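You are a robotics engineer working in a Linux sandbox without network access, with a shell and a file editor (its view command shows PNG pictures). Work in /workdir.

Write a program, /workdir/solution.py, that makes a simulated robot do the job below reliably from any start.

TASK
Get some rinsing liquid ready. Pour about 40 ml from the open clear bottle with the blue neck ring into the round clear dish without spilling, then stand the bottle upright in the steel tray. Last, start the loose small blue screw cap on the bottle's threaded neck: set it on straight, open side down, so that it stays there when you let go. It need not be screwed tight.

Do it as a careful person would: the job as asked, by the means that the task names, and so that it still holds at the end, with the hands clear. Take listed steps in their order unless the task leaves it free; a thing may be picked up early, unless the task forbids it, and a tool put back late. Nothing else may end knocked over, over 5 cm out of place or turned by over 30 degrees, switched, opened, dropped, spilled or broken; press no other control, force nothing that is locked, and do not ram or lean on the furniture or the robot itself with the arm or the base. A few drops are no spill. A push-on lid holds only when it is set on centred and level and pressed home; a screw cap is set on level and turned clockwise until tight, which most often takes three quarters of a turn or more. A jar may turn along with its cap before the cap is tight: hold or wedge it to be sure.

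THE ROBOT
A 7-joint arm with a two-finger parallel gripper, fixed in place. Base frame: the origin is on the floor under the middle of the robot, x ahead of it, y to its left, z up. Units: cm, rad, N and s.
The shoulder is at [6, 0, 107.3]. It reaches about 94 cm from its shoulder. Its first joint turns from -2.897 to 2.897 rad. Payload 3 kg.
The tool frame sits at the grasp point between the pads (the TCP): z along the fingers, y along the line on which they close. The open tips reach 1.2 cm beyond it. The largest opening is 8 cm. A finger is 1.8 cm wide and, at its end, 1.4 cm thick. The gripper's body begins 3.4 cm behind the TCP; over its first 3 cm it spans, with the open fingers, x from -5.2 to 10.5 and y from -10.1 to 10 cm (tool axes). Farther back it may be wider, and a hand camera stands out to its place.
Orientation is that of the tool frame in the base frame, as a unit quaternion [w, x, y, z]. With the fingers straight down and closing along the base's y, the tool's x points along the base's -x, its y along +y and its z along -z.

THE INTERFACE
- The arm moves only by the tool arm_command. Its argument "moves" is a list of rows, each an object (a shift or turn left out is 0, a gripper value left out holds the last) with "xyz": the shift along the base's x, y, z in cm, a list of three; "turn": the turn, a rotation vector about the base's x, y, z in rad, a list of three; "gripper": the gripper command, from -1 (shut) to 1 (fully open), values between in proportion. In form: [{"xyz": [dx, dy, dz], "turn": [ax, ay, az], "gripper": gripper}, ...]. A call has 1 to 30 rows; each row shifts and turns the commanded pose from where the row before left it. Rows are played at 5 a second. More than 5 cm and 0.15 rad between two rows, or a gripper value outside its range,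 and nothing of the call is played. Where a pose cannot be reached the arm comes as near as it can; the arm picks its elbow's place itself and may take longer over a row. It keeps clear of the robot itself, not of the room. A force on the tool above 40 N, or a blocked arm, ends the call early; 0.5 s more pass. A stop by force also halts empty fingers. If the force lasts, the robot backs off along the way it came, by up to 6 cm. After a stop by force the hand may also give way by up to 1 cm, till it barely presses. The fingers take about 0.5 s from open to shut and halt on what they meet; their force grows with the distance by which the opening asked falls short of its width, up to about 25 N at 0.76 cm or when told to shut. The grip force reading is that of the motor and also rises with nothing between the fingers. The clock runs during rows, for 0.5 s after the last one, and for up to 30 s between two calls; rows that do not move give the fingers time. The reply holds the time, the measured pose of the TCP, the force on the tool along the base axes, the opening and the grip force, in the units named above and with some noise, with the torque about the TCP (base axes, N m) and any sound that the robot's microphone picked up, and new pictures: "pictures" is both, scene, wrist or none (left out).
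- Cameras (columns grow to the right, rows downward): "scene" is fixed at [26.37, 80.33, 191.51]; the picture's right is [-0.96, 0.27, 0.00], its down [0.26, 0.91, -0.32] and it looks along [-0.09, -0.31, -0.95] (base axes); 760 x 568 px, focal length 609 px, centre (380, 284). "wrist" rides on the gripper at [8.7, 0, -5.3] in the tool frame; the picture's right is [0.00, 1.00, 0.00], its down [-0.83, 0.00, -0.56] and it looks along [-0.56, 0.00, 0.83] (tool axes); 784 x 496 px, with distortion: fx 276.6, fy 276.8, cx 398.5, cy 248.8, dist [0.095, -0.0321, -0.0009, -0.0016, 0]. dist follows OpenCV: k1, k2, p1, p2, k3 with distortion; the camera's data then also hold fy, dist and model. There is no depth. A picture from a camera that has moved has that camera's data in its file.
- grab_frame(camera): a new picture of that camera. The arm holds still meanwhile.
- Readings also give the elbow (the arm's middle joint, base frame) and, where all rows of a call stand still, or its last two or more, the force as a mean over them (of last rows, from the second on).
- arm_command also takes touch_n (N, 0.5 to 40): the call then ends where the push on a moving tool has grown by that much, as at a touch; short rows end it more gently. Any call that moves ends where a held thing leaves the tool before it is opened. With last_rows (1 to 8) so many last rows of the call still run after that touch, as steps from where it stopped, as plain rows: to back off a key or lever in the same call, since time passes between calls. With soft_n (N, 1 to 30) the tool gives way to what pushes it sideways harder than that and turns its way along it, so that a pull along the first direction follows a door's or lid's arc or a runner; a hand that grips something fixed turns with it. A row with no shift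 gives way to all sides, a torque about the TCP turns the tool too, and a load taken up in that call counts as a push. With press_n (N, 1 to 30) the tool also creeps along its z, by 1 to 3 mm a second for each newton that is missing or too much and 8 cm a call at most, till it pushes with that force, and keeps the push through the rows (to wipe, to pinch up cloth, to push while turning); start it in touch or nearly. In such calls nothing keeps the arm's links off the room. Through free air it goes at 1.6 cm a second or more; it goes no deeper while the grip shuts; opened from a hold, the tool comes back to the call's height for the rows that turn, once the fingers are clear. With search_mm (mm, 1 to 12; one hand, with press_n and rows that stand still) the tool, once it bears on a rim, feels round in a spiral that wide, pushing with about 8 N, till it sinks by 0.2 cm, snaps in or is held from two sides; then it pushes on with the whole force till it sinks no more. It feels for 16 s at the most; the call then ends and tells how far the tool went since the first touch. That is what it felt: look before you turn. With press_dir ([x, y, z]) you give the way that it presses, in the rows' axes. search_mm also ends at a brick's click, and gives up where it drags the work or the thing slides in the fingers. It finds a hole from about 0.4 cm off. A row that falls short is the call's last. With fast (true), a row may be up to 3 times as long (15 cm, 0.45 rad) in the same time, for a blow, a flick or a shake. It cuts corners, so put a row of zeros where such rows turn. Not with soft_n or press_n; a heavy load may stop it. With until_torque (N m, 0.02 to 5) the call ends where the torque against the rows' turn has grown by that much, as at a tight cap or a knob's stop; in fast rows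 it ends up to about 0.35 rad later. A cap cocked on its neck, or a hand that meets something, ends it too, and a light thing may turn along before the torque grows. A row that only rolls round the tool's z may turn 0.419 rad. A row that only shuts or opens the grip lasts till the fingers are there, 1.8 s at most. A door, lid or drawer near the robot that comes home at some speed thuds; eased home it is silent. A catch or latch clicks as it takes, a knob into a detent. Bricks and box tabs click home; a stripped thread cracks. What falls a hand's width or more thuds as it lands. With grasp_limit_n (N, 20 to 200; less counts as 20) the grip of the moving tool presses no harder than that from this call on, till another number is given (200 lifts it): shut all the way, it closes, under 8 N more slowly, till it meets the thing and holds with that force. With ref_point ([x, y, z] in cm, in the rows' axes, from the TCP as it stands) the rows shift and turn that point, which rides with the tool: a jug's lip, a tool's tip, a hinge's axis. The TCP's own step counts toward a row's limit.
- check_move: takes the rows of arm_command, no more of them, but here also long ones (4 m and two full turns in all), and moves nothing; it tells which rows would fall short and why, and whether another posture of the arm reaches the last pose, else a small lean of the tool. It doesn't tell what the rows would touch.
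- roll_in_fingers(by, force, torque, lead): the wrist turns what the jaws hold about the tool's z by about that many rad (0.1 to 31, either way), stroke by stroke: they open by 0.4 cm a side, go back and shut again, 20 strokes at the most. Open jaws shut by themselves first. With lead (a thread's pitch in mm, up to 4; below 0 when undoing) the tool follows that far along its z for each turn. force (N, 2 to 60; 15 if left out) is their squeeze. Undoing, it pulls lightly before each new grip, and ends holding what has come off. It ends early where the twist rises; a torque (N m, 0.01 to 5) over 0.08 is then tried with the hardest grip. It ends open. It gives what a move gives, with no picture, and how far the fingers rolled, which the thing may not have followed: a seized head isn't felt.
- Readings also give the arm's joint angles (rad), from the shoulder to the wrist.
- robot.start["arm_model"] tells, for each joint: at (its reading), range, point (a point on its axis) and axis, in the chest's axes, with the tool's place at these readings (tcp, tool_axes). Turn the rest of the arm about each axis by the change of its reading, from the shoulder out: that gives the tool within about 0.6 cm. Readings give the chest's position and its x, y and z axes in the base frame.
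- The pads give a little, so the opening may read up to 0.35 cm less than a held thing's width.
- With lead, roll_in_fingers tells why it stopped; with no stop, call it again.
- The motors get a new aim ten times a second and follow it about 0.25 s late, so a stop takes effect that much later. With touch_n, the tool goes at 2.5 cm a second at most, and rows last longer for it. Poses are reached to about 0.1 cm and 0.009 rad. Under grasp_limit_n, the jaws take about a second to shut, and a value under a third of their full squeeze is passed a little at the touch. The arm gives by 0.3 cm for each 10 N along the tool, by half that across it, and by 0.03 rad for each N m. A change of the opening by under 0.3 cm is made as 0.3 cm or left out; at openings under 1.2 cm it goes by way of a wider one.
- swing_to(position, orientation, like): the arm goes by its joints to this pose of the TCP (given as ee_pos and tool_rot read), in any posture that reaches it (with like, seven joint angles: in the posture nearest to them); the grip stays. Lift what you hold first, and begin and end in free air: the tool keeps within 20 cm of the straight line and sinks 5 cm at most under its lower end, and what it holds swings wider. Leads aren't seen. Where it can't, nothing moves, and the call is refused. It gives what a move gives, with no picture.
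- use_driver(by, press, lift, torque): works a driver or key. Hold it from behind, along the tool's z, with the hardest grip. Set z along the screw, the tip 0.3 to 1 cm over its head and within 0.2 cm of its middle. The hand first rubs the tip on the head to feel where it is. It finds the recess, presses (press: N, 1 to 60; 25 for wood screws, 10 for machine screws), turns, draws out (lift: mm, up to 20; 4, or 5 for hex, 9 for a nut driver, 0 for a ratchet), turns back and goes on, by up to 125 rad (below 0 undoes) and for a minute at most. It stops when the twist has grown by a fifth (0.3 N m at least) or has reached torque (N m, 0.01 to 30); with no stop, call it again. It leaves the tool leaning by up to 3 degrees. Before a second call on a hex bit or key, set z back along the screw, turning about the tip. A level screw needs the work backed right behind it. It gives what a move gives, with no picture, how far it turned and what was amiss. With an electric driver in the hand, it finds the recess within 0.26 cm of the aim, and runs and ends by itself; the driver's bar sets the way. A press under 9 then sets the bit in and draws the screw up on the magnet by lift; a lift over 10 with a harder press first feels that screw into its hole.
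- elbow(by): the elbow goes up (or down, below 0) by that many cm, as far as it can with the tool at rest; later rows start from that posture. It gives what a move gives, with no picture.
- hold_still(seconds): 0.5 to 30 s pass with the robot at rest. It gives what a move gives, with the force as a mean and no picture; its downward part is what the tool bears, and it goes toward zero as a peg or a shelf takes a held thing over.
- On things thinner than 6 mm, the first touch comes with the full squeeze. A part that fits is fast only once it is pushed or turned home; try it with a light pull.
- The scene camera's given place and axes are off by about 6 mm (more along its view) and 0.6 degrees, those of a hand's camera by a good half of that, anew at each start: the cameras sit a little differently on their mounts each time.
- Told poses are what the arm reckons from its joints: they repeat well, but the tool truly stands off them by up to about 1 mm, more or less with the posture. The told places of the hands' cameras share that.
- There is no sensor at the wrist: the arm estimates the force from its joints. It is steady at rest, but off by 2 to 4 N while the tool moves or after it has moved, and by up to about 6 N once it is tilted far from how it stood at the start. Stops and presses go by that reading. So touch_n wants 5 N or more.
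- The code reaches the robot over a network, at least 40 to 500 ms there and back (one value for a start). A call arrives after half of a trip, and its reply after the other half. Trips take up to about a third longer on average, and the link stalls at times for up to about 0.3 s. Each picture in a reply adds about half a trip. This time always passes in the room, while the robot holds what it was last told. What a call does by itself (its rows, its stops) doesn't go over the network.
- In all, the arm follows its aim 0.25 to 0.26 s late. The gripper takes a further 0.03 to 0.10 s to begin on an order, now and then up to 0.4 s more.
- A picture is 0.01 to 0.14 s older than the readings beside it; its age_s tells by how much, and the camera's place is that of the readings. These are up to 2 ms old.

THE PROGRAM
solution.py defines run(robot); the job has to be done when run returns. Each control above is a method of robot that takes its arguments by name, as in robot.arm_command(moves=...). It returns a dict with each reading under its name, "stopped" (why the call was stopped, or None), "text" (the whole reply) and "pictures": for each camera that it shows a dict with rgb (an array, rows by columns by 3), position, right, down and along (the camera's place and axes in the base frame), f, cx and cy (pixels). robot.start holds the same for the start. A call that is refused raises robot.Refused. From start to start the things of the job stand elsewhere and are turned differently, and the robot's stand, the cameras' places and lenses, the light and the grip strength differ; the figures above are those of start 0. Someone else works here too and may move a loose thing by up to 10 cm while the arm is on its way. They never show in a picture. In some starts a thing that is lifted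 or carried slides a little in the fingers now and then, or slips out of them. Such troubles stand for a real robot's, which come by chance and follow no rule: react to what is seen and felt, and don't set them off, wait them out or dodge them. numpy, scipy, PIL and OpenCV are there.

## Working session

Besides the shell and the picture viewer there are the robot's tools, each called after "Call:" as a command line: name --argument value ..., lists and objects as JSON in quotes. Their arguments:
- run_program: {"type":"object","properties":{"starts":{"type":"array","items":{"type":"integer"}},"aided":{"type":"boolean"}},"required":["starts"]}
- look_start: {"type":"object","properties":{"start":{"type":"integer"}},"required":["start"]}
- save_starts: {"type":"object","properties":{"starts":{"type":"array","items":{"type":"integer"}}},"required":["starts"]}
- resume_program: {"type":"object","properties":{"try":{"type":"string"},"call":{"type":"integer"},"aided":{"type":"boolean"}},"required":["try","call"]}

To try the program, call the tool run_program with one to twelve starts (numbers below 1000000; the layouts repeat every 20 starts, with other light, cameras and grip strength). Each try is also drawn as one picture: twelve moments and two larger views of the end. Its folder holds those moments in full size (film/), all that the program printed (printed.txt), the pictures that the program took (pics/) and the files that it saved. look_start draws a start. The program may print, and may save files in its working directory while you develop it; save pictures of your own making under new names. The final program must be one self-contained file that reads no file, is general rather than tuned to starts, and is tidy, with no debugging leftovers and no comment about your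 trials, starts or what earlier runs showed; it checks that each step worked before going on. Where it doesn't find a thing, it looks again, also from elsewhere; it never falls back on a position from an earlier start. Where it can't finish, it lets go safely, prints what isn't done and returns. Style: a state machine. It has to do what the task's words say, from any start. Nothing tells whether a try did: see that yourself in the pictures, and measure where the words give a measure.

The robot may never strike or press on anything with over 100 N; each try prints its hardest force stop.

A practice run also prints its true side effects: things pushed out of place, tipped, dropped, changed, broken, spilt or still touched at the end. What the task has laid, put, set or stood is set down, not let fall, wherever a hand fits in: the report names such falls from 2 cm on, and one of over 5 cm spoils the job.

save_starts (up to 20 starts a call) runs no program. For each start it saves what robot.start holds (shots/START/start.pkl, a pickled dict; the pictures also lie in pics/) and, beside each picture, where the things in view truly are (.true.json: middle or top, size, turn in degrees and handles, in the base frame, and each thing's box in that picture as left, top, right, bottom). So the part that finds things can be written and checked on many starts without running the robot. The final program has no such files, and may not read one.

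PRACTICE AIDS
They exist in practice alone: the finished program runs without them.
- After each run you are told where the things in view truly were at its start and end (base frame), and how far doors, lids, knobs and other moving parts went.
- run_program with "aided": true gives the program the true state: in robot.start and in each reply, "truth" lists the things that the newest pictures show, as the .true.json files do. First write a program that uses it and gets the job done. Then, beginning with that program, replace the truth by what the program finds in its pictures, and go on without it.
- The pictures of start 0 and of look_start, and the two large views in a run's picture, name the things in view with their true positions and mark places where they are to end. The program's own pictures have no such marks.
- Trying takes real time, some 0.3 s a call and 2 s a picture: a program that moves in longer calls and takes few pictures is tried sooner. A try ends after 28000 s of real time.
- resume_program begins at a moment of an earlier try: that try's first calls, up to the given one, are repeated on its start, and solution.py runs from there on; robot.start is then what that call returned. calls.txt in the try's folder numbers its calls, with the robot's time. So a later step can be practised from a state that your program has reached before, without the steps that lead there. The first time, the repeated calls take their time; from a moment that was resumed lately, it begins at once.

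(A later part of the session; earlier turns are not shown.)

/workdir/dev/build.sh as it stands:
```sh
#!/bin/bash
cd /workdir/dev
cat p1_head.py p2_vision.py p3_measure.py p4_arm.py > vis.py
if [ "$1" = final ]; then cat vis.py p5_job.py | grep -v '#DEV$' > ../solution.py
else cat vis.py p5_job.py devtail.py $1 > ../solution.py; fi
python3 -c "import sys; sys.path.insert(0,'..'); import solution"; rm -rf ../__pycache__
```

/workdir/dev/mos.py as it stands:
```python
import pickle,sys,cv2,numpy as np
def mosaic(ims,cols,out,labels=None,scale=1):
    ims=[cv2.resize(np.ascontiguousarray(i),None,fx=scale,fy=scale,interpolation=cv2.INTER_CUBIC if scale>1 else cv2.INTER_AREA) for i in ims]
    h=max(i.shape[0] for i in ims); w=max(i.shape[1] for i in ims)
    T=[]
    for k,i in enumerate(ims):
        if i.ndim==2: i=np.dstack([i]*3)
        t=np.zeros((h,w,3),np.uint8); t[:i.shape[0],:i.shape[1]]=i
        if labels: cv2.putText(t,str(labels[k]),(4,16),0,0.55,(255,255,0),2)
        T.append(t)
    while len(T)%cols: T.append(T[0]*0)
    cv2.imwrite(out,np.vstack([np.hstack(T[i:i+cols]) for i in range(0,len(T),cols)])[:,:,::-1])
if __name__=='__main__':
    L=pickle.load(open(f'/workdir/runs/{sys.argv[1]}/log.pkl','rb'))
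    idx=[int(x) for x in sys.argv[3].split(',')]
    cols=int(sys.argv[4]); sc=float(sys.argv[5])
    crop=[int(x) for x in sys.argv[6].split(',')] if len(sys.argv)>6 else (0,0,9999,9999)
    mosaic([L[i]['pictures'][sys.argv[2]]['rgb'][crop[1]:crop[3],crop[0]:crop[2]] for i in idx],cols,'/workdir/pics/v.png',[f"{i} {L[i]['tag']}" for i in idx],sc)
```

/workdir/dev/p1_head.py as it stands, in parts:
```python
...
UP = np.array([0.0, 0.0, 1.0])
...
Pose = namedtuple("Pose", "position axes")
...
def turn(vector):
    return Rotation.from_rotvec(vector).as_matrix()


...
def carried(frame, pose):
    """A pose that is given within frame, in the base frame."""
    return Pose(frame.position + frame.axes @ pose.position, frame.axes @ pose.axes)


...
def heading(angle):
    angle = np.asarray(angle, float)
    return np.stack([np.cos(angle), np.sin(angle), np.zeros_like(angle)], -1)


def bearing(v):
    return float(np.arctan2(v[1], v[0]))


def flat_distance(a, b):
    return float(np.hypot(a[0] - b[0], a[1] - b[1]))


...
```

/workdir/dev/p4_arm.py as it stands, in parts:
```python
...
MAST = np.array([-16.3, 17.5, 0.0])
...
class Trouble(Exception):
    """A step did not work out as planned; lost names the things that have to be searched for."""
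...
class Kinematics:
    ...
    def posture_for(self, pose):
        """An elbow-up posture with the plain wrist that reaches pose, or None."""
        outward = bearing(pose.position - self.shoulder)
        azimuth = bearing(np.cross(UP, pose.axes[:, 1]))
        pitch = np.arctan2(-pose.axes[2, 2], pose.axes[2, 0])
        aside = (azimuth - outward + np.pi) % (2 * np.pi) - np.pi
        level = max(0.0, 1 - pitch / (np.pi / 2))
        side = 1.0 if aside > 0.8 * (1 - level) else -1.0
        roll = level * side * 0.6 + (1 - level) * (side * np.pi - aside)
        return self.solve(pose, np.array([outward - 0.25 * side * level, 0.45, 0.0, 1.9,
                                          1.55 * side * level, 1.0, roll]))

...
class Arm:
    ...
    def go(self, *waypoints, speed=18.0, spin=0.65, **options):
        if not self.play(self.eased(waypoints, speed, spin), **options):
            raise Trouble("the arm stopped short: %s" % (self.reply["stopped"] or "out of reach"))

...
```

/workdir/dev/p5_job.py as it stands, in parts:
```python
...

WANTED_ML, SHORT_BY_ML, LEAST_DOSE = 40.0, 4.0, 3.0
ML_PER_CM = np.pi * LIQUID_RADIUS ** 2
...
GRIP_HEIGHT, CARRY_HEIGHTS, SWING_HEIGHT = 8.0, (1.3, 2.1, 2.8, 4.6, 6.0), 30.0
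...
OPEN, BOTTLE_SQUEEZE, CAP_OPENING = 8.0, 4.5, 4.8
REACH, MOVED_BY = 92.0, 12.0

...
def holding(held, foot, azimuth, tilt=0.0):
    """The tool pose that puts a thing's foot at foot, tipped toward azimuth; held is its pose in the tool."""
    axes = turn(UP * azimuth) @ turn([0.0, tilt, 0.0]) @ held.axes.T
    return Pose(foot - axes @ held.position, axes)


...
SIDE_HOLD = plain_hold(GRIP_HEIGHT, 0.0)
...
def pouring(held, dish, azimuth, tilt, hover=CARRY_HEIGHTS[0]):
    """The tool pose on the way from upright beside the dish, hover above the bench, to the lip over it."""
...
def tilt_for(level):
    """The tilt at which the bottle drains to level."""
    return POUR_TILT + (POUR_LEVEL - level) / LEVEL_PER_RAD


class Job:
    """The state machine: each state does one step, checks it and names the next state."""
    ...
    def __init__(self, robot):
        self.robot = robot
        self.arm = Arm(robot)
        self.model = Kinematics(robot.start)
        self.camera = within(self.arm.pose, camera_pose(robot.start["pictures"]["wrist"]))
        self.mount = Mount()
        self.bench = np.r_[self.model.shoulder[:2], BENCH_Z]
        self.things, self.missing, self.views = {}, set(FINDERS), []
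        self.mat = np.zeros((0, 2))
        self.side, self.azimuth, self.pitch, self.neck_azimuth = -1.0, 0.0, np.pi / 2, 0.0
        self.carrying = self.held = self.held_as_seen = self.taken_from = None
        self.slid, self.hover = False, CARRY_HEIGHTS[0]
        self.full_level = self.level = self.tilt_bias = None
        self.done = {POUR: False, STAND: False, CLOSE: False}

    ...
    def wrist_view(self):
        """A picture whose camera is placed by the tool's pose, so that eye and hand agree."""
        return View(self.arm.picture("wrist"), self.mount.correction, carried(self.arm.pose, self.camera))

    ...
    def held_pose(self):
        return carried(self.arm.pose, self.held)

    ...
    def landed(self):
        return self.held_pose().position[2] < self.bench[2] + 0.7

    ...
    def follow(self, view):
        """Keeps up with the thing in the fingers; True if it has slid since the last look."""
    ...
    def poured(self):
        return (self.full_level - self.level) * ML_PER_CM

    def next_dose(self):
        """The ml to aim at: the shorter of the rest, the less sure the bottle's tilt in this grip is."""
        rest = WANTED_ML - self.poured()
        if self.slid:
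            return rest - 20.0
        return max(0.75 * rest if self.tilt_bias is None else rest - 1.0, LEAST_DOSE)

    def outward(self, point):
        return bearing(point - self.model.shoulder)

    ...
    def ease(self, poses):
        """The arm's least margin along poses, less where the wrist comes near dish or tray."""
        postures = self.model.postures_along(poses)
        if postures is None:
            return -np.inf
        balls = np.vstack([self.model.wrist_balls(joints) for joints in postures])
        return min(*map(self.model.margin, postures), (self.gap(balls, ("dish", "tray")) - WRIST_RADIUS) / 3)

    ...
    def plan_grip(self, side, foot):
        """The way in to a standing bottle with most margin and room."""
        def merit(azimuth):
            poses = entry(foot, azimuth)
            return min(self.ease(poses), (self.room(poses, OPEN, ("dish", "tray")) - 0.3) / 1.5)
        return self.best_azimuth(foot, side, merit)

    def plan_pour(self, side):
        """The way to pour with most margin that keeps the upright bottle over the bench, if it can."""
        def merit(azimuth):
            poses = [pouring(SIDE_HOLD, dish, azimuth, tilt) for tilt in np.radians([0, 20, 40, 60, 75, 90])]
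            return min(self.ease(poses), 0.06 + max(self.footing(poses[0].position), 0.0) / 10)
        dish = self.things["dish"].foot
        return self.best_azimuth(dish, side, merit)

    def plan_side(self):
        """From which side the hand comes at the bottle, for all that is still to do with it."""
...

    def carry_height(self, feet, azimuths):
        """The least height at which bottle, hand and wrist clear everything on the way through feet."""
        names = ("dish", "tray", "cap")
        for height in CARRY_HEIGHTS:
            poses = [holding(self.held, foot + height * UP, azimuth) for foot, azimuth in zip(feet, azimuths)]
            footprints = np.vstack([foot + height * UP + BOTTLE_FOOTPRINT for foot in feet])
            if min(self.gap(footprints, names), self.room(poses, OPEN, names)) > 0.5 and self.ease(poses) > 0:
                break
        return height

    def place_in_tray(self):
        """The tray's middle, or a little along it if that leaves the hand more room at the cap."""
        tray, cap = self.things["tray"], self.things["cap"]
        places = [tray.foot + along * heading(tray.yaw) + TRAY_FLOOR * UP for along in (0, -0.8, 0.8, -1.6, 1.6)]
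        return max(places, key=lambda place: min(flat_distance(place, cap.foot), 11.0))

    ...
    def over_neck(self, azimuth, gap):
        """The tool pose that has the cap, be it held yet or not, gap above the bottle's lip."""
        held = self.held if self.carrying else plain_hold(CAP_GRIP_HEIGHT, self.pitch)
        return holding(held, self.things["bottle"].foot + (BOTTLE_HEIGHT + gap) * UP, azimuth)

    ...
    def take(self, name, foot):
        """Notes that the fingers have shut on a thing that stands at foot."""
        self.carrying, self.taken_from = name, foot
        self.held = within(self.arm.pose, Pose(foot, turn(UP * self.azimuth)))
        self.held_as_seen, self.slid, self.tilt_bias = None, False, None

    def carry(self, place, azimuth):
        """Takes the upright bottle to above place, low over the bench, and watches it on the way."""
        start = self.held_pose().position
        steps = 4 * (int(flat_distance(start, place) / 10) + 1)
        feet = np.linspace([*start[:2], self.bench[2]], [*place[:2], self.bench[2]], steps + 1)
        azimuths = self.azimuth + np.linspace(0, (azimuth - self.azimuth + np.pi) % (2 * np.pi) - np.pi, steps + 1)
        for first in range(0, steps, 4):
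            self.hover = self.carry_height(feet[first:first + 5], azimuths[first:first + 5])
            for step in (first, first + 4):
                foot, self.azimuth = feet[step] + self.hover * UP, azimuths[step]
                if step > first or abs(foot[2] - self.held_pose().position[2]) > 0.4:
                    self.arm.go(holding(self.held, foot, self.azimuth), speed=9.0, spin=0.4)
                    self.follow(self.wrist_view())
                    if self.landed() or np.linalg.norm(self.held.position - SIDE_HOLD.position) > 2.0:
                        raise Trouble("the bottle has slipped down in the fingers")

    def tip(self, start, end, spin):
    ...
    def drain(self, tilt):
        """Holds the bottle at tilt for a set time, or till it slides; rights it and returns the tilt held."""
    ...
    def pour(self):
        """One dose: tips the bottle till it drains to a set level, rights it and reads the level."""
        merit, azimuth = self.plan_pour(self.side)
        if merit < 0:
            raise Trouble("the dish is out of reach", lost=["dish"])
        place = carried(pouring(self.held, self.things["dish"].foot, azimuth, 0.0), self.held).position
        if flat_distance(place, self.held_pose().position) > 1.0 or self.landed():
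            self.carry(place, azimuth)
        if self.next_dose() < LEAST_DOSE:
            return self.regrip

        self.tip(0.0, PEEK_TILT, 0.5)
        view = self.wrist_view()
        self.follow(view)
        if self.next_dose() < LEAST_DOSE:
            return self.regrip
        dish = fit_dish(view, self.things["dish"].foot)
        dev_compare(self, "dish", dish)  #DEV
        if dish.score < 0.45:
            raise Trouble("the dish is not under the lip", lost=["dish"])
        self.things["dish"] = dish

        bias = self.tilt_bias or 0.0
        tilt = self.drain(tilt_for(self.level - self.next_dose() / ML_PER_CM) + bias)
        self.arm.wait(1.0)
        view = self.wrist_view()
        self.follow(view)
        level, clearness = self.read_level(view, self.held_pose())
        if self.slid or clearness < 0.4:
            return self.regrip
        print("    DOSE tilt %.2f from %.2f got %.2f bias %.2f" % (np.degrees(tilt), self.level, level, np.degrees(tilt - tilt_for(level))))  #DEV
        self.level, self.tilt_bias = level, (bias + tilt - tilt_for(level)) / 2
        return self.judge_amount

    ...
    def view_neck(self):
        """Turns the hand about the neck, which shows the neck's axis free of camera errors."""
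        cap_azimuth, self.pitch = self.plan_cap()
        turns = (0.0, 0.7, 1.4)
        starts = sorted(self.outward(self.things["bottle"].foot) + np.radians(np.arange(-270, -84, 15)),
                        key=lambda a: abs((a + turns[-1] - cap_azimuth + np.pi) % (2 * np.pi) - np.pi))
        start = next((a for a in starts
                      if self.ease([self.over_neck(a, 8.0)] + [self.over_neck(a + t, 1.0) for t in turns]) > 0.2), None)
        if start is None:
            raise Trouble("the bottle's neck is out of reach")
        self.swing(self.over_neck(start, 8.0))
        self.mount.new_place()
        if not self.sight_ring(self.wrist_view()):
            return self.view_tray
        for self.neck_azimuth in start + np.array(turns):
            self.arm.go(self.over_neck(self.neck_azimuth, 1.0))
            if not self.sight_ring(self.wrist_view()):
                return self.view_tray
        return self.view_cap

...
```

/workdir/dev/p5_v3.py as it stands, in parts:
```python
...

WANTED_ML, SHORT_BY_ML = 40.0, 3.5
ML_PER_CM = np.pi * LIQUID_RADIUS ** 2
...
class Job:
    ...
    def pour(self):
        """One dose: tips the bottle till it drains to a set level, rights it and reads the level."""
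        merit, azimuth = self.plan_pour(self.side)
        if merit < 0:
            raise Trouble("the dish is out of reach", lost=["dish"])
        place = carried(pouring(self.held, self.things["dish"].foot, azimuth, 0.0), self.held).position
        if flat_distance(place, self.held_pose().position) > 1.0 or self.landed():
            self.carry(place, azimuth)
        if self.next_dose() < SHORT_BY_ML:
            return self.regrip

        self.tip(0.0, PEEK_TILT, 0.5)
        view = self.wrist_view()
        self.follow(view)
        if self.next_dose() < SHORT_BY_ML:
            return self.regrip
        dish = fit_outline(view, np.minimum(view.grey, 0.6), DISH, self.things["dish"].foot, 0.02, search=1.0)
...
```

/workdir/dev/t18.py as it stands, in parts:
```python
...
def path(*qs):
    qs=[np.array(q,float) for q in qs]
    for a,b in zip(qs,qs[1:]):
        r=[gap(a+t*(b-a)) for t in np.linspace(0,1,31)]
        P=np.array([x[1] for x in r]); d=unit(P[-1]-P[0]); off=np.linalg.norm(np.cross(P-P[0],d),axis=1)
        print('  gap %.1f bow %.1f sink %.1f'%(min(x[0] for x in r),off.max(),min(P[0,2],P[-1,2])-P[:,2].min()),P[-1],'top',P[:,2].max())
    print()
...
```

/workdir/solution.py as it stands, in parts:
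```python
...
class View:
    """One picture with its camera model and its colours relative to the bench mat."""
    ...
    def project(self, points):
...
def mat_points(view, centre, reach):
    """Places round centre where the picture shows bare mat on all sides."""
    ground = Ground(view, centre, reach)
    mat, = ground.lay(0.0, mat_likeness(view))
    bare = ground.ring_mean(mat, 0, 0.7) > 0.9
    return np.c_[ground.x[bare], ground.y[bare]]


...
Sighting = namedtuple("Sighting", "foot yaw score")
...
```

Call:
run_program --starts '[51,31,42,43,44,45,46,47,48,49,54,56]' --aided true

```text
start 51: the program ran to its end; ended at 284 s after 168 calls; force stops 0; side effects: none; picture: runs/031_start51/film.png
truly, at the start (base frame, cm): alcohol bottle middle [41.9, 58.7, 93.4], turned -101.0 degrees; rinsing dish middle [25.3, 61.0, 88.0], turned 20.0 degrees; steel parts tray top [0.5, 69.2, 86.3], turned -88.0 degrees; lid middle [12.0, 65.0, 86.8], turned 0.0 degrees
truly, at the end (base frame, cm): alcohol bottle middle [0.3, 69.1, 93.8], turned -86.0 degrees; rinsing dish middle [25.3, 61.0, 88.0], turned 20.0 degrees; lid middle [0.3, 69.1, 101.0], turned -57.0 degrees; steel parts tray middle [0.5, 69.2, 87.1], turned -86.0 degrees; marker pen middle [-5.5, 83.5, 86.9], turned 4.0 degrees; green circuit board middle [10.0, 86.0, 86.7], turned 5.0 degrees; aluminium work block middle [-5.0, 91.0, 87.0], turned 20.0 degrees; wire splice middle [23.0, 85.5, 86.3], turned -5.0 degrees; precision screwdriver middle [-1.7, 98.5, 86.8], turned -66.0 degrees; blue circuit board middle [10.0, 97.0, 86.7], turned 12.0 degrees
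truly, parts that move: cell tester button slides from 0 (shut) to 2 (open) mm: -0 at the start, -0 to -0 on the way, -0 at the end; cell charger button slides from 0 (shut) to 2 (open) mm: -0 at the start, -0 to -0 on the way, -0 at the end
** HACK dish [5, -4]
the bottle has slid by 1.91 cm
trouble: the bottle has slipped down in the fingers
DOSE tilt 84.61 from 7.34 got 6.14 bias 0.33
DOSE tilt 85.65 from 6.14 got 5.76 bias 0.51
DOSE tilt 85.76 from 5.76 got 5.46 bias -0.05
STANDING poured 42.0
try [0. 0.] [-0.013  0.031 -0.006] [0.8, 0.6, 7.0]
try [0.1 0. ] [ 0.029 -0.02  -0.496] [3.2, -0.3, 1.2]
cap on neck [-0.084 -0.017 -0.153]
done: start the cap on the neck

start 31: the program ran to its end; ended at 279 s after 156 calls; force stops 0; side effects: none; picture: runs/031_start31/film.png
truly, at the start (base frame, cm): alcohol bottle middle [41.9, 58.7, 93.4], turned -101.0 degrees; rinsing dish middle [25.3, 61.0, 88.0], turned 20.0 degrees; steel parts tray top [0.5, 69.2, 86.3], turned -88.0 degrees; lid middle [12.0, 65.0, 86.8], turned 0.0 degrees; steel parts tray middle [0.5, 69.2, 87.1], turned -86.0 degrees
truly, at the end (base frame, cm): alcohol bottle middle [0.5, 69.4, 93.8], turned -47.0 degrees; rinsing dish middle [25.3, 61.0, 88.0], turned 20.0 degrees; lid middle [0.5, 69.4, 101.0], turned -57.0 degrees; steel parts tray middle [0.5, 69.2, 87.1], turned -86.0 degrees; marker pen middle [-5.5, 83.5, 86.9], turned 4.0 degrees; green circuit board middle [10.0, 86.0, 86.7], turned 5.0 degrees; aluminium work block middle [-5.0, 91.0, 87.0], turned 20.0 degrees; wire splice middle [23.0, 85.5, 86.3], turned -5.0 degrees; precision screwdriver middle [-1.7, 98.5, 86.8], turned -66.0 degrees; blue circuit board middle [10.0, 97.0, 86.7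], turned 12.0 degrees
truly, parts that move: cell tester button slides from 0 (shut) to 2 (open) mm: -0 at the start, -0 to -0 on the way, -0 at the end; cell charger button slides from 0 (shut) to 2 (open) mm: -0 at the start, -0 to -0 on the way, -0 at the end
** HACK dish [5, -4]
trouble: the dish is not under the lip
STANDING poured 0.8
DOSE tilt 84.51 from 7.30 got 5.84 bias -0.45
DOSE tilt 85.31 from 5.84 got 5.42 bias -0.59
STANDING poured 41.6
try [0. 0.] [ 0.051 -0.023 -0.523] [1.1, 1.0, 0.5]
cap on neck [-0.139  0.152 -0.08 ]
done: start the cap on the neck

start 42: the program ran to its end; ended at 186 s after 135 calls; force stops 0; side effects: none; picture: runs/031_start42/film.png
truly, at the start (base frame, cm): alcohol bottle middle [21.5, 57.6, 93.4], turned -85.0 degrees; rinsing dish middle [35.3, 57.3, 88.0], turned 81.0 degrees; steel parts tray top [14.6, 69.9, 86.3], turned 15.0 degrees; lid middle [7.0, 60.0, 86.8], turned 0.0 degrees; steel parts tray middle [14.6, 69.9, 87.1], turned 17.0 degrees
truly, at the end (base frame, cm): alcohol bottle middle [14.6, 69.7, 93.8], turned -108.0 degrees; rinsing dish middle [35.3, 57.3, 88.0], turned 81.0 degrees; lid middle [14.6, 69.7, 101.0], turned -58.0 degrees; steel parts tray middle [14.6, 69.9, 87.1], turned 17.0 degrees; wire splice middle [18.0, 80.5, 86.3], turned -5.0 degrees; green circuit board middle [5.0, 81.0, 86.7], turned 5.0 degrees; precision screwdriver middle [33.5, 87.1, 86.8], turned -104.0 degrees; blue circuit board middle [5.0, 92.0, 86.7], turned 12.0 degrees; red circuit board middle [16.0, 95.0, 86.7], turned -8.0 degrees; marker pen middle [-10.5, 78.5, 86.9], turned 4.0 degrees; aluminium work block middle [-10.0, 86.0, 87.0], turned 20.0 degrees; insulating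 tape middle [28.0, 97.0, 86.9], turned 0.0 degrees; cell charger button middle [7.8, 102.5, 88.2], slid to -0.0 (shut 0.0, open 0.2); precision screwdriver middle [-6.7, 93.5, 86.8], turned -66.0 degrees
truly, parts that move: cell tester button slides from 0 (shut) to 2 (open) mm: -0 at the start, -0 to -0 on the way, -0 at the end; hot air gun switch turns from -12 (shut) to 12 (open) degrees: -12 at the start, -12 to -12 on the way, -12 at the end; cell charger button slides from 0 (shut) to 2 (open) mm: -0 at the start, -0 to -0 on the way, -0 at the end
** HACK slid
STANDING poured 27.2
DOSE tilt 85.59 from 6.02 got 5.44 bias -0.27
STANDING poured 38.7
try [0. 0.] [ 0.026  0.023 -0.548] [0.8, 0.8, 0.3]
cap on neck [-0.     0.079 -0.037]
done: start the cap on the neck

start 43: the program ran to its end; ended at 246 s after 153 calls; force stops 0; side effects: none; picture: runs/031_start43/film.png
truly, at the start (base frame, cm): alcohol bottle middle [65.5, 18.9, 93.4], turned 174.0 degrees; rinsing dish middle [74.7, 8.7, 88.0], turned -78.0 degrees; steel parts tray top [32.2, 42.9, 86.3], turned -34.0 degrees; lid middle [47.4, 30.4, 86.8], turned -45.0 degrees
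truly, at the end (base frame, cm): alcohol bottle middle [32.2, 42.9, 93.8], turned -165.0 degrees; rinsing dish middle [74.7, 8.7, 88.0], turned -78.0 degrees; lid middle [32.2, 42.9, 101.0], turned -105.0 degrees; steel parts tray middle [32.2, 42.9, 87.1], turned -32.0 degrees; marker pen middle [48.1, 55.9, 86.9], turned -41.0 degrees; aluminium work block middle [53.7, 60.8, 87.0], turned -25.0 degrees; green circuit board middle [60.8, 46.7, 86.7], turned -40.0 degrees
truly, parts that move: carton lid turns from 0 (shut) to 120 (open) degrees: -0 at the start, -0 to -0 on the way, -0 at the end; cell tester button slides from 0 (shut) to 2 (open) mm: -0 at the start, -0 to -0 on the way, -0 at the end; cell charger button slides from 0 (shut) to 2 (open) mm: -0 at the start, -0 to -0 on the way, -0 at the end
** HACK slid
STANDING poured 31.0
DOSE tilt 85.51 from 5.82 got 5.74 bias 0.33
DOSE tilt 86.03 from 5.74 got 5.44 bias 0.17
STANDING poured 42.5
try [0. 0.] [ 0.057  0.016 -0.444] [0.1, 1.9, 1.9]
cap on neck [ 0.093  0.004 -0.042]
done: start the cap on the neck

start 44: the program ran to its end; ended at 204 s after 141 calls; force stops 0; side effects: none; picture: runs/031_start44/film.png
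truly, at the start (base frame, cm): alcohol bottle middle [16.0, 70.5, 93.4], turned 170.0 degrees; rinsing dish middle [37.3, 69.0, 88.0], turned 149.0 degrees; steel parts tray top [1.8, 68.6, 86.3], turned 3.0 degrees; lid middle [7.0, 60.0, 86.8], turned 0.0 degrees
truly, at the end (base frame, cm): alcohol bottle middle [0.1, 68.3, 93.8], turned 144.0 degrees; rinsing dish middle [37.3, 69.0, 88.0], turned 149.0 degrees; lid middle [0.1, 68.3, 101.0], turned 89.0 degrees; steel parts tray middle [1.8, 68.6, 87.1], turned 5.0 degrees; green circuit board middle [5.0, 81.0, 86.7], turned 5.0 degrees; marker pen middle [-10.5, 78.5, 86.9], turned 4.0 degrees; aluminium work block middle [-10.0, 86.0, 87.0], turned 20.0 degrees; wire splice middle [18.0, 80.5, 86.3], turned -5.0 degrees; blue circuit board middle [5.0, 92.0, 86.7], turned 12.0 degrees; precision screwdriver middle [-6.7, 93.5, 86.8], turned -66.0 degrees; red circuit board middle [16.0, 95.0, 86.7], turned -8.0 degrees; cell charger button middle [7.8, 102.5, 88.2], slid to -0.0 (shut 0.0, open 0.2)
truly, parts that move: cell tester button slides from 0 (shut) to 2 (open) mm: -0 at the start, -0 to -0 on the way, -0 at the end; cell charger button slides from 0 (shut) to 2 (open) mm: -0 at the start, -0 to -0 on the way, -0 at the end
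** HACK slid
STANDING poured 34.0
DOSE tilt 85.50 from 5.80 got 5.54 bias -0.13
STANDING poured 36.5
try [0. 0.] [-0.022  0.017 -0.51 ] [0.5, -0.4, 2.7]
cap on neck [-0.037 -0.094 -0.089]
done: start the cap on the neck

start 45: the program ran to its end; ended at 171 s after 138 calls; force stops 0; side effects: none; picture: runs/031_start45/film.png
truly, at the start (base frame, cm): alcohol bottle middle [24.2, 73.8, 93.4], turned 51.0 degrees; rinsing dish middle [52.5, 67.3, 88.0], turned 122.0 degrees; steel parts tray top [1.3, 65.0, 86.3], turned -66.0 degrees; lid middle [12.0, 60.0, 86.8], turned 0.0 degrees
truly, at the end (base frame, cm): alcohol bottle middle [1.3, 65.0, 93.8], turned 61.0 degrees; rinsing dish middle [52.5, 67.3, 88.0], turned 122.0 degrees; lid middle [1.3, 65.0, 101.0], turned -57.0 degrees; steel parts tray middle [1.3, 65.0, 87.1], turned -64.0 degrees; marker pen middle [-5.5, 78.5, 86.9], turned 4.0 degrees; green circuit board middle [10.0, 81.0, 86.7], turned 5.0 degrees; aluminium work block middle [-5.0, 86.0, 87.0], turned 20.0 degrees; wire splice middle [23.0, 80.5, 86.3], turned -5.0 degrees; precision screwdriver middle [-1.7, 93.5, 86.8], turned -66.0 degrees; blue circuit board middle [10.0, 92.0, 86.7], turned 12.0 degrees
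truly, parts that move: cell tester button slides from 0 (shut) to 2 (open) mm: -0 at the start, -0 to -0 on the way, -0 at the end; cell charger button slides from 0 (shut) to 2 (open) mm: -0 at the start, -0 to -0 on the way, -0 at the end; hot air gun switch turns from -12 (shut) to 12 (open) degrees: -12 at the start, -12 to -12 on the way, -12 at the end; alcohol spray bottle trigger turns from 0 (shut) to 20 (open) degrees: -0 at the start, -0 to -0 on the way, -0 at the end
DOSE tilt 84.46 from 7.36 got 6.16 bias 0.22
DOSE tilt 85.83 from 6.16 got 5.64 bias 0.43
STANDING poured 36.5
** HACK cap [25, 3]
trouble: the cap is not in view
try [0. 0.] [ 0.008 -0.008 -0.466] [-1.1, -0.9, 1.6]
cap on neck [-0.083  0.043 -0.077]
done: start the cap on the neck

start 46: the program ran to its end; ended at 198 s after 142 calls; force stops 0; side effects: none; picture: runs/031_start46/film.png
truly, at the start (base frame, cm): alcohol bottle middle [57.9, 26.3, 93.4], turned -42.0 degrees; rinsing dish middle [83.6, 14.1, 88.0], turned -137.0 degrees; steel parts tray top [39.4, 52.5, 86.3], turned 133.0 degrees; lid middle [47.4, 37.5, 86.8], turned -45.0 degrees
truly, at the end (base frame, cm): alcohol bottle middle [39.6, 52.4, 93.8], turned -37.0 degrees; rinsing dish middle [83.6, 14.1, 88.0], turned -137.0 degrees; lid middle [39.6, 52.4, 101.0], turned -97.0 degrees; steel parts tray middle [39.4, 52.5, 87.1], turned 134.0 degrees; marker pen middle [48.1, 63.0, 86.9], turned -41.0 degrees; aluminium work block middle [53.7, 67.9, 87.0], turned -25.0 degrees; green circuit board middle [60.8, 53.8, 86.7], turned -40.0 degrees; precision screwdriver middle [61.4, 70.9, 86.8], turned -111.0 degrees; blue circuit board middle [68.6, 61.5, 86.7], turned -33.0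 degrees; solder wire dispenser middle [47.3, 82.0, 86.7], turned 45.0 degrees; wire splice middle [69.7, 44.2, 86.3], turned -50.0 degrees
truly, parts that move: cell tester button slides from 0 (shut) to 2 (open) mm: -0 at the start, -0 to -0 on the way, -0 at the end; alcohol spray bottle trigger turns from 0 (shut) to 20 (open) degrees: -0 at the start, -0 to -0 on the way, -0 at the end; cell charger button slides from 0 (shut) to 2 (open) mm: -0 at the start, -0 to -0 on the way, -0 at the end; hot air gun switch turns from -12 (shut) to 12 (open) degrees: -12 at the start, -12 to -12 on the way, -12 at the end; carton lid turns from 0 (shut) to 120 (open) degrees: -0 at the start, -0 to -0 on the way, -0 at the end
** HACK slid
STANDING poured 33.6
DOSE tilt 85.50 from 5.78 got 5.52 bias -0.17
STANDING poured 37.0
try [0. 0.] [ 0.034  0.025 -0.512] [0.0, 0.0, 0.4]
cap on neck [ 0.01  -0.033 -0.055]
done: start the cap on the neck

start 47: the program ran to its end; ended at 240 s after 142 calls; force stops 0; side effects: none; picture: runs/031_start47/film.png
truly, at the start (base frame, cm): alcohol bottle middle [25.2, 53.6, 93.4], turned -16.0 degrees; rinsing dish middle [30.8, 70.3, 88.0], turned -22.0 degrees; steel parts tray top [12.1, 70.8, 86.3], turned -9.0 degrees; lid middle [12.0, 60.0, 86.8], turned 0.0 degrees
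truly, at the end (base frame, cm): alcohol bottle middle [10.6, 70.9, 93.8], turned -6.0 degrees; rinsing dish middle [30.8, 70.3, 88.0], turned -21.0 degrees; steel parts tray top [12.1, 70.8, 86.3], turned -9.0 degrees; lid middle [10.6, 70.9, 101.0], turned -50.0 degrees; steel parts tray middle [12.1, 70.8, 87.1], turned -7.0 degrees; green circuit board middle [10.0, 81.0, 86.7], turned 5.0 degrees; wire splice middle [23.0, 80.5, 86.3], turned -5.0 degrees; marker pen middle [-5.5, 78.5, 86.9], turned 4.0 degrees; aluminium work block middle [-5.0, 86.0, 87.0], turned 20.0 degrees; blue circuit board middle [10.0, 92.0, 86.7], turned 12.0 degrees; precision screwdriver middle [-1.7, 93.5, 86.8], turned -66.0 degrees; red circuit board middle [21.0, 95.0, 86.7], turned -8.0 degrees; cell charger button middle [12.8, 102.5, 88.2], slid to -0.0 (shut 0.0, open 0.2); precision screwdriver middle [38.5, 87.1, 86.8], turned -104.0 degrees
truly, parts that move: cell tester button slides from 0 (shut) to 2 (open) mm: -0 at the start, -0 to -0 on the way, -0 at the end; cell charger button slides from 0 (shut) to 2 (open) mm: -0 at the start, -0 to -0 on the way, -0 at the end
** HACK slid
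STANDING poured 27.6
DOSE tilt 85.24 from 6.16 got 5.56 bias -0.35
STANDING poured 35.7
try [0. 0.] [-0.038 -0.002 -0.485] [-1.0, -0.8, -0.1]
cap on neck [ 0.026  0.155 -0.033]
done: start the cap on the neck

start 48: the program ran to its end; ended at 215 s after 138 calls; force stops 0; side effects: none; picture: runs/031_start48/film.png
truly, at the start (base frame, cm): alcohol bottle middle [27.9, 57.2, 93.4], turned -96.0 degrees; rinsing dish middle [51.7, 50.9, 88.0], turned -178.0 degrees; steel parts tray top [8.8, 58.2, 86.3], turned -94.0 degrees; lid middle [17.0, 55.0, 86.8], turned 0.0 degrees; steel parts tray middle [8.8, 58.2, 87.1], turned -92.0 degrees
truly, at the end (base frame, cm): alcohol bottle middle [8.8, 59.8, 93.8], turned -105.0 degrees; rinsing dish middle [51.7, 50.9, 88.0], turned -178.0 degrees; lid middle [8.8, 59.8, 101.0], turned -58.0 degrees; steel parts tray middle [8.8, 58.2, 87.1], turned -92.0 degrees; marker pen middle [-0.5, 73.5, 86.9], turned 4.0 degrees; green circuit board middle [15.0, 76.0, 86.7], turned 5.0 degrees; aluminium work block middle [0.0, 81.0, 87.0], turned 20.0 degrees; wire splice middle [28.0, 75.5, 86.3], turned -5.0 degrees; blue circuit board middle [15.0, 87.0, 86.7], turned 12.0 degrees; precision screwdriver middle [3.3, 88.5, 86.8], turned -66.0 degrees
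truly, parts that move: cell charger button slides from 0 (shut) to 2 (open) mm: -0 at the start, -0 to -0 on the way, -0 at the end; cell tester button slides from 0 (shut) to 2 (open) mm: -0 at the start, -0 to -0 on the way, -0 at the end
** HACK slid
STANDING poured 33.6
DOSE tilt 85.63 from 5.90 got 5.48 bias -0.13
STANDING poured 37.0
try [0. 0.] [-0.028  0.058 -0.495] [0.7, -0.1, 0.4]
cap on neck [-0.109  0.099 -0.031]
done: start the cap on the neck

start 49: the program ran to its end; ended at 229 s after 142 calls; force stops 0; side effects: none; picture: runs/031_start49/film.png
truly, at the start (base frame, cm): alcohol bottle middle [78.6, 15.2, 93.4], turned -151.0 degrees; rinsing dish middle [64.3, 24.9, 88.0], turned 145.0 degrees; steel parts tray top [41.0, 54.3, 86.3], turned 30.0 degrees; lid middle [47.4, 37.5, 86.8], turned -45.0 degrees; steel parts tray middle [41.0, 54.3, 87.1], turned 32.0 degrees
truly, at the end (base frame, cm): alcohol bottle middle [41.1, 54.2, 93.8], turned -115.0 degrees; rinsing dish middle [64.3, 24.9, 88.0], turned 145.0 degrees; lid middle [41.1, 54.2, 101.0], turned -97.0 degrees; steel parts tray middle [41.0, 54.3, 87.1], turned 31.0 degrees; marker pen middle [48.1, 63.0, 86.9], turned -41.0 degrees; aluminium work block middle [53.7, 67.9, 87.0], turned -25.0 degrees; green circuit board middle [60.8, 53.8, 86.7], turned -40.0 degrees; precision screwdriver middle [61.4, 70.9, 86.8], turned -111.0 degrees; time knob middle [49.6, 89.4, 131.3], turned to 0.0 degrees (shut 0.0, open 270.0); blue circuit board middle [68.6, 61.5, 86.7], turned -33.0 degrees; solder wire dispenser middle [47.3, 82.0, 86.7], turned 45.0 degrees; wire splice middle [69.7, 44.2, 86.3], turned -50.0 degrees; scale knob middle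 [45.9, 93.4, 131.3], turned to 0.0 degrees (shut 0.0, open 270.0)
truly, parts that move: time knob turns from 0 (shut) to 270 (open) degrees: 0 at the start, 0 to 0 on the way, 0 at the end; scale knob turns from 0 (shut) to 270 (open) degrees: 0 at the start, 0 to 0 on the way, 0 at the end; cell tester button slides from 0 (shut) to 2 (open) mm: -0 at the start, -0 to -0 on the way, -0 at the end; cell charger button slides from 0 (shut) to 2 (open) mm: -0 at the start, -0 to -0 on the way, -0 at the end
** HACK slid
STANDING poured 30.2
DOSE tilt 85.67 from 5.94 got 5.64 bias 0.27
STANDING poured 35.7
try [0. 0.] [-0.02  -0.021 -0.454] [0.5, -0.1, 1.9]
cap on neck [-0.004  0.064 -0.068]
done: start the cap on the neck

start 54: the program ran to its end; ended at 298 s after 182 calls; force stops 0; side effects: none; picture: runs/031_start54/film.png
truly, at the start (base frame, cm): alcohol bottle middle [57.5, 16.8, 93.4], turned -30.0 degrees; rinsing dish middle [72.5, 0.4, 88.0], turned -87.0 degrees; steel parts tray top [37.4, 48.2, 86.3], turned -149.0 degrees; lid middle [47.4, 30.4, 86.8], turned -45.0 degrees
truly, at the end (base frame, cm): alcohol bottle middle [37.0, 48.3, 93.8], turned -20.0 degrees; rinsing dish middle [72.5, 0.4, 88.0], turned -87.0 degrees; lid middle [37.0, 48.3, 101.0], turned -106.0 degrees; steel parts tray middle [37.4, 48.2, 87.1], turned -147.0 degrees; marker pen middle [48.1, 55.9, 86.9], turned -41.0 degrees; aluminium work block middle [53.7, 60.8, 87.0], turned -25.0 degrees; green circuit board middle [60.8, 46.7, 86.7], turned -40.0 degrees; precision screwdriver middle [61.4, 63.8, 86.8], turned -111.0 degrees; solder wire dispenser middle [47.3, 74.9, 86.7], turned 45.0 degrees; medium sleeve bundle middle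 [22.2, 76.8, 87.5], turned -21.0 degrees; blue circuit board middle [68.6, 54.5, 86.7], turned -33.0 degrees
truly, parts that move: cell tester button slides from 0 (shut) to 2 (open) mm: -0 at the start, -0 to -0 on the way, -0 at the end; cell charger button slides from 0 (shut) to 2 (open) mm: -0 at the start, -0 to -0 on the way, -0 at the end; carton lid turns from 0 (shut) to 120 (open) degrees: -0 at the start, -0 to -0 on the way, -0 at the end
** HACK slid
STANDING poured 29.3
the bottle has slid by 0.67 cm
STANDING poured 38.2
DOSE tilt 85.74 from 5.64 got 5.38 bias -0.25
STANDING poured 38.7
try [0. 0.] [ 0.028 -0.037 -0.485] [0.2, -0.3, 1.9]
cap on neck [-0.057  0.096 -0.057]
done: start the cap on the neck

start 56: the program ran to its end; ended at 301 s after 167 calls; force stops 0; side effects: none; picture: runs/031_start56/film.png
truly, at the start (base frame, cm): alcohol bottle middle [26.2, 64.6, 93.4], turned 39.0 degrees; rinsing dish middle [53.5, 70.9, 88.0], turned 56.0 degrees; steel parts tray top [-0.2, 50.8, 86.3], turned -162.0 degrees; lid middle [12.0, 55.0, 86.8], turned 0.0 degrees; steel parts tray middle [-0.2, 50.8, 87.1], turned -160.0 degrees; wire splice middle [23.0, 75.5, 86.3], turned -5.0 degrees
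truly, at the end (base frame, cm): alcohol bottle middle [-1.4, 50.8, 93.8], turned 91.0 degrees; rinsing dish middle [53.5, 70.9, 88.0], turned 56.0 degrees; steel parts tray top [-0.2, 50.8, 86.3], turned -162.0 degrees; lid middle [-1.4, 50.8, 101.0], turned -52.0 degrees; steel parts tray middle [-0.2, 50.8, 87.1], turned -160.0 degrees; marker pen middle [-5.5, 73.5, 86.9], turned 4.0 degrees; green circuit board middle [10.0, 76.0, 86.7], turned 5.0 degrees; aluminium work block middle [-5.0, 81.0, 87.0], turned 20.0 degrees
truly, parts that move: cell tester button slides from 0 (shut) to 2 (open) mm: -0 at the start, -0 to -0 on the way, -0 at the end; hot air gun switch turns from -12 (shut) to 12 (open) degrees: -12 at the start, -12 to -12 on the way, -12 at the end; cell charger button slides from 0 (shut) to 2 (open) mm: -0 at the start, -0 to -0 on the way, -0 at the end; alcohol spray bottle trigger turns from 0 (shut) to 20 (open) degrees: -0 at the start, -0 to -0 on the way, -0 at the end
** HACK slid
STANDING poured 32.7
the bottle has slid by 0.34 cm
STANDING poured 32.3
DOSE tilt 85.75 from 5.74 got 5.36 bias -0.29
STANDING poured 41.6
try [0. 0.] [ 0.007 -0.035 -0.492] [0.4, -0.6, -0.5]
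cap on neck [-0.074  0.063 -0.086]
done: start the cap on the neck
```

```bash
cd /workdir/dev; grep -v "see \|glance" ../runs/031_start51/full.txt | cut -c1-170 | sed -n 12,45p; grep -E "^[0-9]+ s|poured|slid" ../runs/031_start56/full.txt | tr '\n' '|'; python3 - <<'E'
s=open('p5_job.py').read()
s=s.replace("WANTED_ML, SHORT_BY_ML, LEAST_DOSE = 40.0, 4.0, 3.0","WANTED_ML, SHORT_BY_ML = 40.0, 3.5")
s=s.replace('''        """The ml to aim at: the shorter of the rest, the less sure the bottle's tilt in this grip is."""
        rest = WANTED_ML - self.poured()
        if self.slid:
            return rest - 20.0
        return max(0.75 * rest if self.tilt_bias is None else rest - 1.0, LEAST_DOSE)
''','''        """The ml to aim at: a large dose stops short, and more so if a slide has made the tilt unsure."""
        rest = WANTED_ML - self.poured()
        if self.slid:
            return rest - 20.0
        return rest - 10.0 if rest > 20.0 else rest
''')
s=s.replace("self.next_dose() < LEAST_DOSE","self.next_dose() < SHORT_BY_ML")
s=s.replace('''        bias = self.tilt_bias or 0.0
        tilt = self.drain(tilt_for(self.level - self.next_dose() / ML_PER_CM) + bias)
''','''        tilt = self.drain(tilt_for(self.level - self.next_dose() / ML_PER_CM) + self.tilt_bias)
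''')
s=s.replace("(bias + tilt - tilt_for(level)) / 2","(self.tilt_bias + tilt - tilt_for(level)) / 2")
s=s.replace("self.held_as_seen, self.slid, self.tilt_bias = None, False, None","self.held_as_seen, self.slid, self.tilt_bias = None, False, 0.0")
s=s.replace('''        self.slid, self.hover = False, CARRY_HEIGHTS[0]
        self.full_level = self.level = self.tilt_bias = None
''','''        self.slid, self.tilt_bias, self.hover = False, 0.0, CARRY_HEIGHTS[0]
        self.full_level = self.level = None
''')
open('p5_job.py','w').write(s)
E
./build.sh final; python3 -m pyflakes ../solution.py; awk 'length>115' ../solution.py; wc ../solution.py; grep -n "DEV\|dev_" ../solution.py
```

```text
    level 7.32 clear 0.87
41 s: judge_amount
  0.0 ml poured so far
41 s: pour
** HACK dish [5, -4]
    bottle in hand [-8.055 -0.    -0.004] held [-8.064 -0.046  0.013] across 0.001 along -0.008 5.49 21.9 44.1
    bottle in hand [-9.851 -0.599 -0.278] held [-8.064 -0.046  0.013] across 1.530 along 1.140 5.59 22.0 47.0
  the bottle has slid by 1.91 cm
  trouble: the bottle has slipped down in the fingers
47 s: recover
    bottle in hand [-9.858 -0.6   -0.272] held [-9.854 -0.644 -0.267] across 0.001 along 0.010 5.59 21.9 49.0
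    bottle in hand [-9.888 -0.608 -0.253] held [-9.854 -0.644 -0.267] across 0.010 along 0.045 5.59 21.6 51.9
    lowered to [-0.039  0.038 -0.3  ] 6.0
65 s: survey
65 s: view_tray
72 s: view_dish
75 s: view_bottle
    side -1.0 [-0.08, 0.42, 0.49]
    side 1.0 [0.5, 0.46, 0.34]
90 s: grasp_bottle
    level 7.30 clear 0.62
    level 7.28 clear 0.61
    level 7.34 clear 0.90
    bottle in hand [-7.949 -0.017  0.066] held [-7.953  0.005  0.058] across 0.000 along 0.000 5.4 19.6 105.5
    level 7.34 clear 0.86
106 s: judge_amount
  -0.4 ml poured so far
106 s: pour
    bottle in hand [-7.947 -0.018  0.062] held [-7.953  0.005  0.058] across 0.000 along -0.004 5.4 19.4 108.3
    bottle in hand [-7.944 -0.016  0.059] held [-7.953  0.005  0.058] across 0.001 along -0.008 5.4 19.8 113.0
    bottle in hand [-7.963 -0.014  0.145] held [-7.953  0.005  0.058] across 0.030 along 0.075 5.38 19.7 117.2
    bottle in hand [-7.964 -0.009  0.144] held [-7.953  0.005  0.058] across 0.030 along 0.074 5.38 19.4 121.8
    bottle in hand [-7.96  -0.009  0.141] held [-7.953  0.005  0.058] across 0.031 along 0.070 5.38 19.6 123.9
    bottle in hand [-7.965 -0.01   0.146] held [-7.953  0.005  0.058] across 0.030 along 0.077 5.38 19.4 126.0
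0 s: survey|0 s: view_tray|8 s: view_dish|13 s: view_bottle|26 s: grasp_bottle|43 s: judge_amount|  0.0 ml poured so far|43 s: pour|** HACK slid|76 s: regrip|    STANDING poured 32.7|90 s: view_bottle|104 s: grasp_bottle|120 s: judge_amount|  33.6 ml poured so far|120 s: pour|  the bottle has slid by 0.34 cm|127 s: regrip|    STANDING poured 32.3|140 s: view_bottle|155 s: grasp_bottle|171 s: judge_amount|  33.6 ml poured so far|171 s: pour|201 s: judge_amount|  41.6 ml poured so far|201 s: stand_bottle|    STANDING poured 41.6|235 s: view_tray|240 s: view_neck|253 s: view_cap|259 s: grasp_cap|272 s: bring_cap|281 s: set_cap|298 s: check_cap|        return wrist[1] > MAST[1] and np.interp(MAST[1], [elbow[1], wrist[1]], [elbow[0], wrist[0]]) < MAST[0] + 8.0
                    choices.append((merit - 0.02 * abs(aside + 1.3) - 0.5 * abs(pitch - np.pi / 2), azimuth, pitch))
                self.arm.go(Pose(point, turn(UP * (self.outward(point) - self.outward(start.position))) @ start.axes))
                      if self.ease([self.over_neck(a, 8.0)] + [self.over_neck(a + t, 1.0) for t in turns]) > 0.2), None)
 1321  6880 62244 ../solution.py
python3.13: No module named pyflakes
```

```bash
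cd /workdir/dev; python3 - <<'E'
s=open('p5_job.py').read()
s=s.replace("REACH, MOVED_BY = 92.0, 12.0","REACH, MOVED_BY, DISH_BERTH = 92.0, 12.0, 9.8")
s=s.replace('''    def carry_height(self, feet, azimuths):''','''    def route(self, start, end, azimuths):
        """The bottle's places from start to end: round the dish, if bench and arm allow, else over it."""
        straight = np.linspace([*start[:2], self.bench[2]], [*end[:2], self.bench[2]], len(azimuths))
        ahead, offsets = heading(bearing(end - start)), straight - self.things["dish"].foot
        bulge = np.sqrt(np.maximum(DISH_BERTH ** 2 - (offsets @ ahead) ** 2, 0.0))
        bulge[[0, -1]] = 0.0
        detours = [np.outer((bulge > 0) * np.maximum(bulge - offsets @ aside, 0.0), aside)
                   for aside in (np.cross(UP, ahead), np.cross(ahead, UP))]
        for detour in sorted(detours, key=np.linalg.norm):
            feet = straight + detour
            poses = [holding(self.held, foot + CARRY_HEIGHTS[-2] * UP, a) for foot, a in zip(feet, azimuths)]
            if not detour.any() or min(map(self.footing, feet)) > 1.0 and self.ease(poses) > 0.05:
                return feet
        return straight

    def carry_height(self, feet, azimuths):''')
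s=s.replace('''        feet = np.linspace([*start[:2], self.bench[2]], [*place[:2], self.bench[2]], steps + 1)
        azimuths = self.azimuth + np.linspace(0, (azimuth - self.azimuth + np.pi) % (2 * np.pi) - np.pi, steps + 1)
        for first in range(0, steps, 4):
            self.hover = self.carry_height(feet[first:first + 5], azimuths[first:first + 5])
            for step in (first, first + 4):
                foot, self.azimuth = feet[step] + self.hover * UP, azimuths[step]
                if step > first or abs(foot[2] - self.held_pose().position[2]) > 0.4:
                    self.arm.go(holding(self.held, foot, self.azimuth), speed=9.0, spin=0.4)
                    self.follow(self.wrist_view())
                    if self.landed() or np.linalg.norm(self.held.position - SIDE_HOLD.position) > 2.0:
                        raise Trouble("the bottle has slipped down in the fingers")
''','''        azimuths = self.azimuth + np.linspace(0, wrapped(azimuth - self.azimuth), steps + 1)
        feet = self.route(start, place, azimuths)
        for first in range(0, steps, 4):
            self.hover = self.carry_height(feet[first:first + 5], azimuths[first:first + 5])
            if abs(self.bench[2] + self.hover - self.held_pose().position[2]) > 0.4:
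                self.glide(feet[first:first + 1], azimuths[first:first + 1])
            self.glide(feet[first + 1:first + 5], azimuths[first + 1:first + 5])

    def glide(self, feet, azimuths):
        """One stretch of carrying, and a look at the bottle."""
        self.azimuth = azimuths[-1]
        self.arm.go(*(holding(self.held, foot + self.hover * UP, a) for foot, a in zip(feet, azimuths)),
                    speed=9.0, spin=0.4)
        self.follow(self.wrist_view())
        if self.landed() or np.linalg.norm(self.held.position - SIDE_HOLD.position) > 2.0:
            raise Trouble("the bottle has slipped down in the fingers")
''')
s=s.replace("key=lambda a: abs((a + turns[-1] - cap_azimuth + np.pi) % (2 * np.pi) - np.pi))","key=lambda a: abs(wrapped(a + turns[-1] - cap_azimuth)))")
s=s.replace('''        start = next((a for a in starts
                      if self.ease([self.over_neck(a, 8.0)] + [self.over_neck(a + t, 1.0) for t in turns]) > 0.2), None)
        if start is None:
            raise Trouble("the bottle's neck is out of reach")
''','''        for start in starts:
            if self.ease([self.over_neck(start, 8.0)] + [self.over_neck(start + t, 1.0) for t in turns]) > 0.2:
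                break
        else:
            raise Trouble("the bottle's neck is out of reach")
''')
s=s.replace('''                self.arm.go(Pose(point, turn(UP * (self.outward(point) - self.outward(start.position))) @ start.axes))
''','''                swept = self.outward(point) - self.outward(start.position)
                self.arm.go(Pose(point, turn(UP * swept) @ start.axes))
''')
s=s.replace('''                    choices.append((merit - 0.02 * abs(aside + 1.3) - 0.5 * abs(pitch - np.pi / 2), azimuth, pitch))
''','''                    merit -= 0.02 * abs(aside + 1.3) + 0.5 * abs(pitch - np.pi / 2)
                    choices.append((merit, azimuth, pitch))
''')
open('p5_job.py','w').write(s)
s=open('p4_arm.py').read()
s=s.replace("aside = (azimuth - outward + np.pi) % (2 * np.pi) - np.pi","aside = wrapped(azimuth - outward)")
s=s.replace('''        return wrist[1] > MAST[1] and np.interp(MAST[1], [elbow[1], wrist[1]], [elbow[0], wrist[0]]) < MAST[0] + 8.0
''','''        passes_at = np.interp(MAST[1], [elbow[1], wrist[1]], [elbow[0], wrist[0]])
        return wrist[1] > MAST[1] and passes_at < MAST[0] + 8.0
''')
open('p4_arm.py','w').write(s)
s=open('p1_head.py').read()
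s=s.replace('''def flat_distance(a, b):''','''def wrapped(angle):
    return (angle + np.pi) % (2 * np.pi) - np.pi


def flat_distance(a, b):''')
open('p1_head.py','w').write(s)
E
./build.sh; cat > t53.py <<'E'
import pickle,glob,sys,io,contextlib,numpy as np
sys.path.insert(0,'..')
from solution import *
from mos import mosaic
class R: pass
seen={}; T=[]
for r in sorted(glob.glob('/workdir/runs/02[089]*')+glob.glob('/workdir/runs/031*')): seen[int(r.split('start')[1])%20]=r
for s,r in sorted(seen.items()):
    L=pickle.load(open(r+'/log.pkl','rb')); rb=R(); rb.start=L[0]; j=Job(rb)
    for l in L:
        st=l.get('state')
        if not st: continue
        if st['tag'] in('view_tray','view_dish','view_bottle') and 'wrist' in l['pictures']:
            v=View(l['pictures']['wrist'],st['mount'],carried(Pose(*st['tool']),j.camera))
            if st['tag']!='view_bottle' or s==15: j.mat=cv2.convexHull(np.vstack([j.mat,mat_points(v,st['things'][st['tag'][5:]][0],50. if s==15 else 30.)]).astype(np.float32))[:,0]
        if st['tag']=='grasp_bottle': j.things={k:Sighting(*x) for k,x in st['things'].items()}; break
    j.held=SIDE_HOLD
    with contextlib.redirect_stdout(io.StringIO()): side=j.plan_side()
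    b=j.things['bottle'].foot; a0=j.plan_grip(side,b)[1]; a1=j.plan_pour(side)[1]; p=carried(pouring(SIDE_HOLD,j.things['dish'].foot,a1,0),SIDE_HOLD).position; t=j.place_in_tray(); a2=j.plan_grip(side,t)[1]
    pic=next(l for l in L if 'scene' in l.get('pictures',{}))['pictures']['scene']; v=View(pic); im=np.array(pic['rgb']); H=[]
    for (u,au),(w,aw),c in (((b,a0),(p,a1),(255,0,0)),((p,a1),(t,a2),(255,255,0))):
        steps=4*(int(flat_distance(u,w)/10)+1); az=au+np.linspace(0,wrapped(aw-au),steps+1); f=j.route(u,w,az)
        cv2.polylines(im,[v.project(f).astype(np.int32)],False,c,2)
        H.append([j.carry_height(f[k:k+5],az[k:k+5]) for k in range(0,steps,4)])
    print(s,side,H); c=v.project((p+t)/2).astype(int); x0,y0=max(c[0]-190,0),max(c[1]-170,0); T.append(im[y0:y0+340,x0:x0+380])
mosaic(T,5,'/workdir/pics/v.png',labels=sorted(seen))
E
python3 t53.py; rm -rf ../__pycache__
```

```text
0 -1.0 [[1.3, 1.3], [1.3, 2.1, 2.8, 2.8]]
1 -1.0 [[1.3, 1.3], [1.3, 1.3, 2.8, 2.8]]
2 -1.0 [[1.3], [2.8, 2.8]]
3 -1.0 [[1.3], [1.3, 1.3, 2.1, 2.8, 2.8]]
4 -1.0 [[1.3, 1.3], [1.3, 2.8, 2.8]]
5 -1.0 [[1.3, 1.3], [1.3, 1.3, 2.1, 2.8]]
6 -1.0 [[1.3, 1.3], [1.3, 1.3, 1.3, 2.8, 2.8]]
7 -1.0 [[1.3, 2.8], [2.8]]
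8 -1.0 [[1.3, 1.3], [1.3, 1.3, 2.8, 2.8]]
9 1.0 [[1.3, 1.3], [1.3, 2.1, 2.1, 2.1, 2.8]]
10 -1.0 [[1.3, 1.3], [1.3, 1.3, 2.8, 2.8]]
11 -1.0 [[2.1, 2.1, 2.1], [2.8, 2.8]]
12 -1.0 [[1.3, 1.3, 1.3], [1.3, 1.3, 1.3, 2.8, 2.8]]
13 -1.0 [[1.3, 1.3], [1.3, 1.3, 2.8, 2.8]]
14 -1.0 [[1.3, 1.3], [1.3, 1.3, 2.1, 2.1, 2.8]]
15 -1.0 [[1.3, 1.3, 1.3], [1.3, 1.3, 2.8, 2.8]]
16 -1.0 [[1.3, 1.3], [1.3, 1.3, 1.3, 2.8, 2.8]]
17 -1.0 [[1.3, 1.3, 1.3], [1.3, 1.3, 2.1, 2.8]]
18 -1.0 [[1.3, 1.3], [1.3, 1.3, 2.8, 2.8]]
19 -1.0 [[1.3, 1.3], [1.3, 1.3, 1.3, 2.1, 2.8, 2.8]]
```

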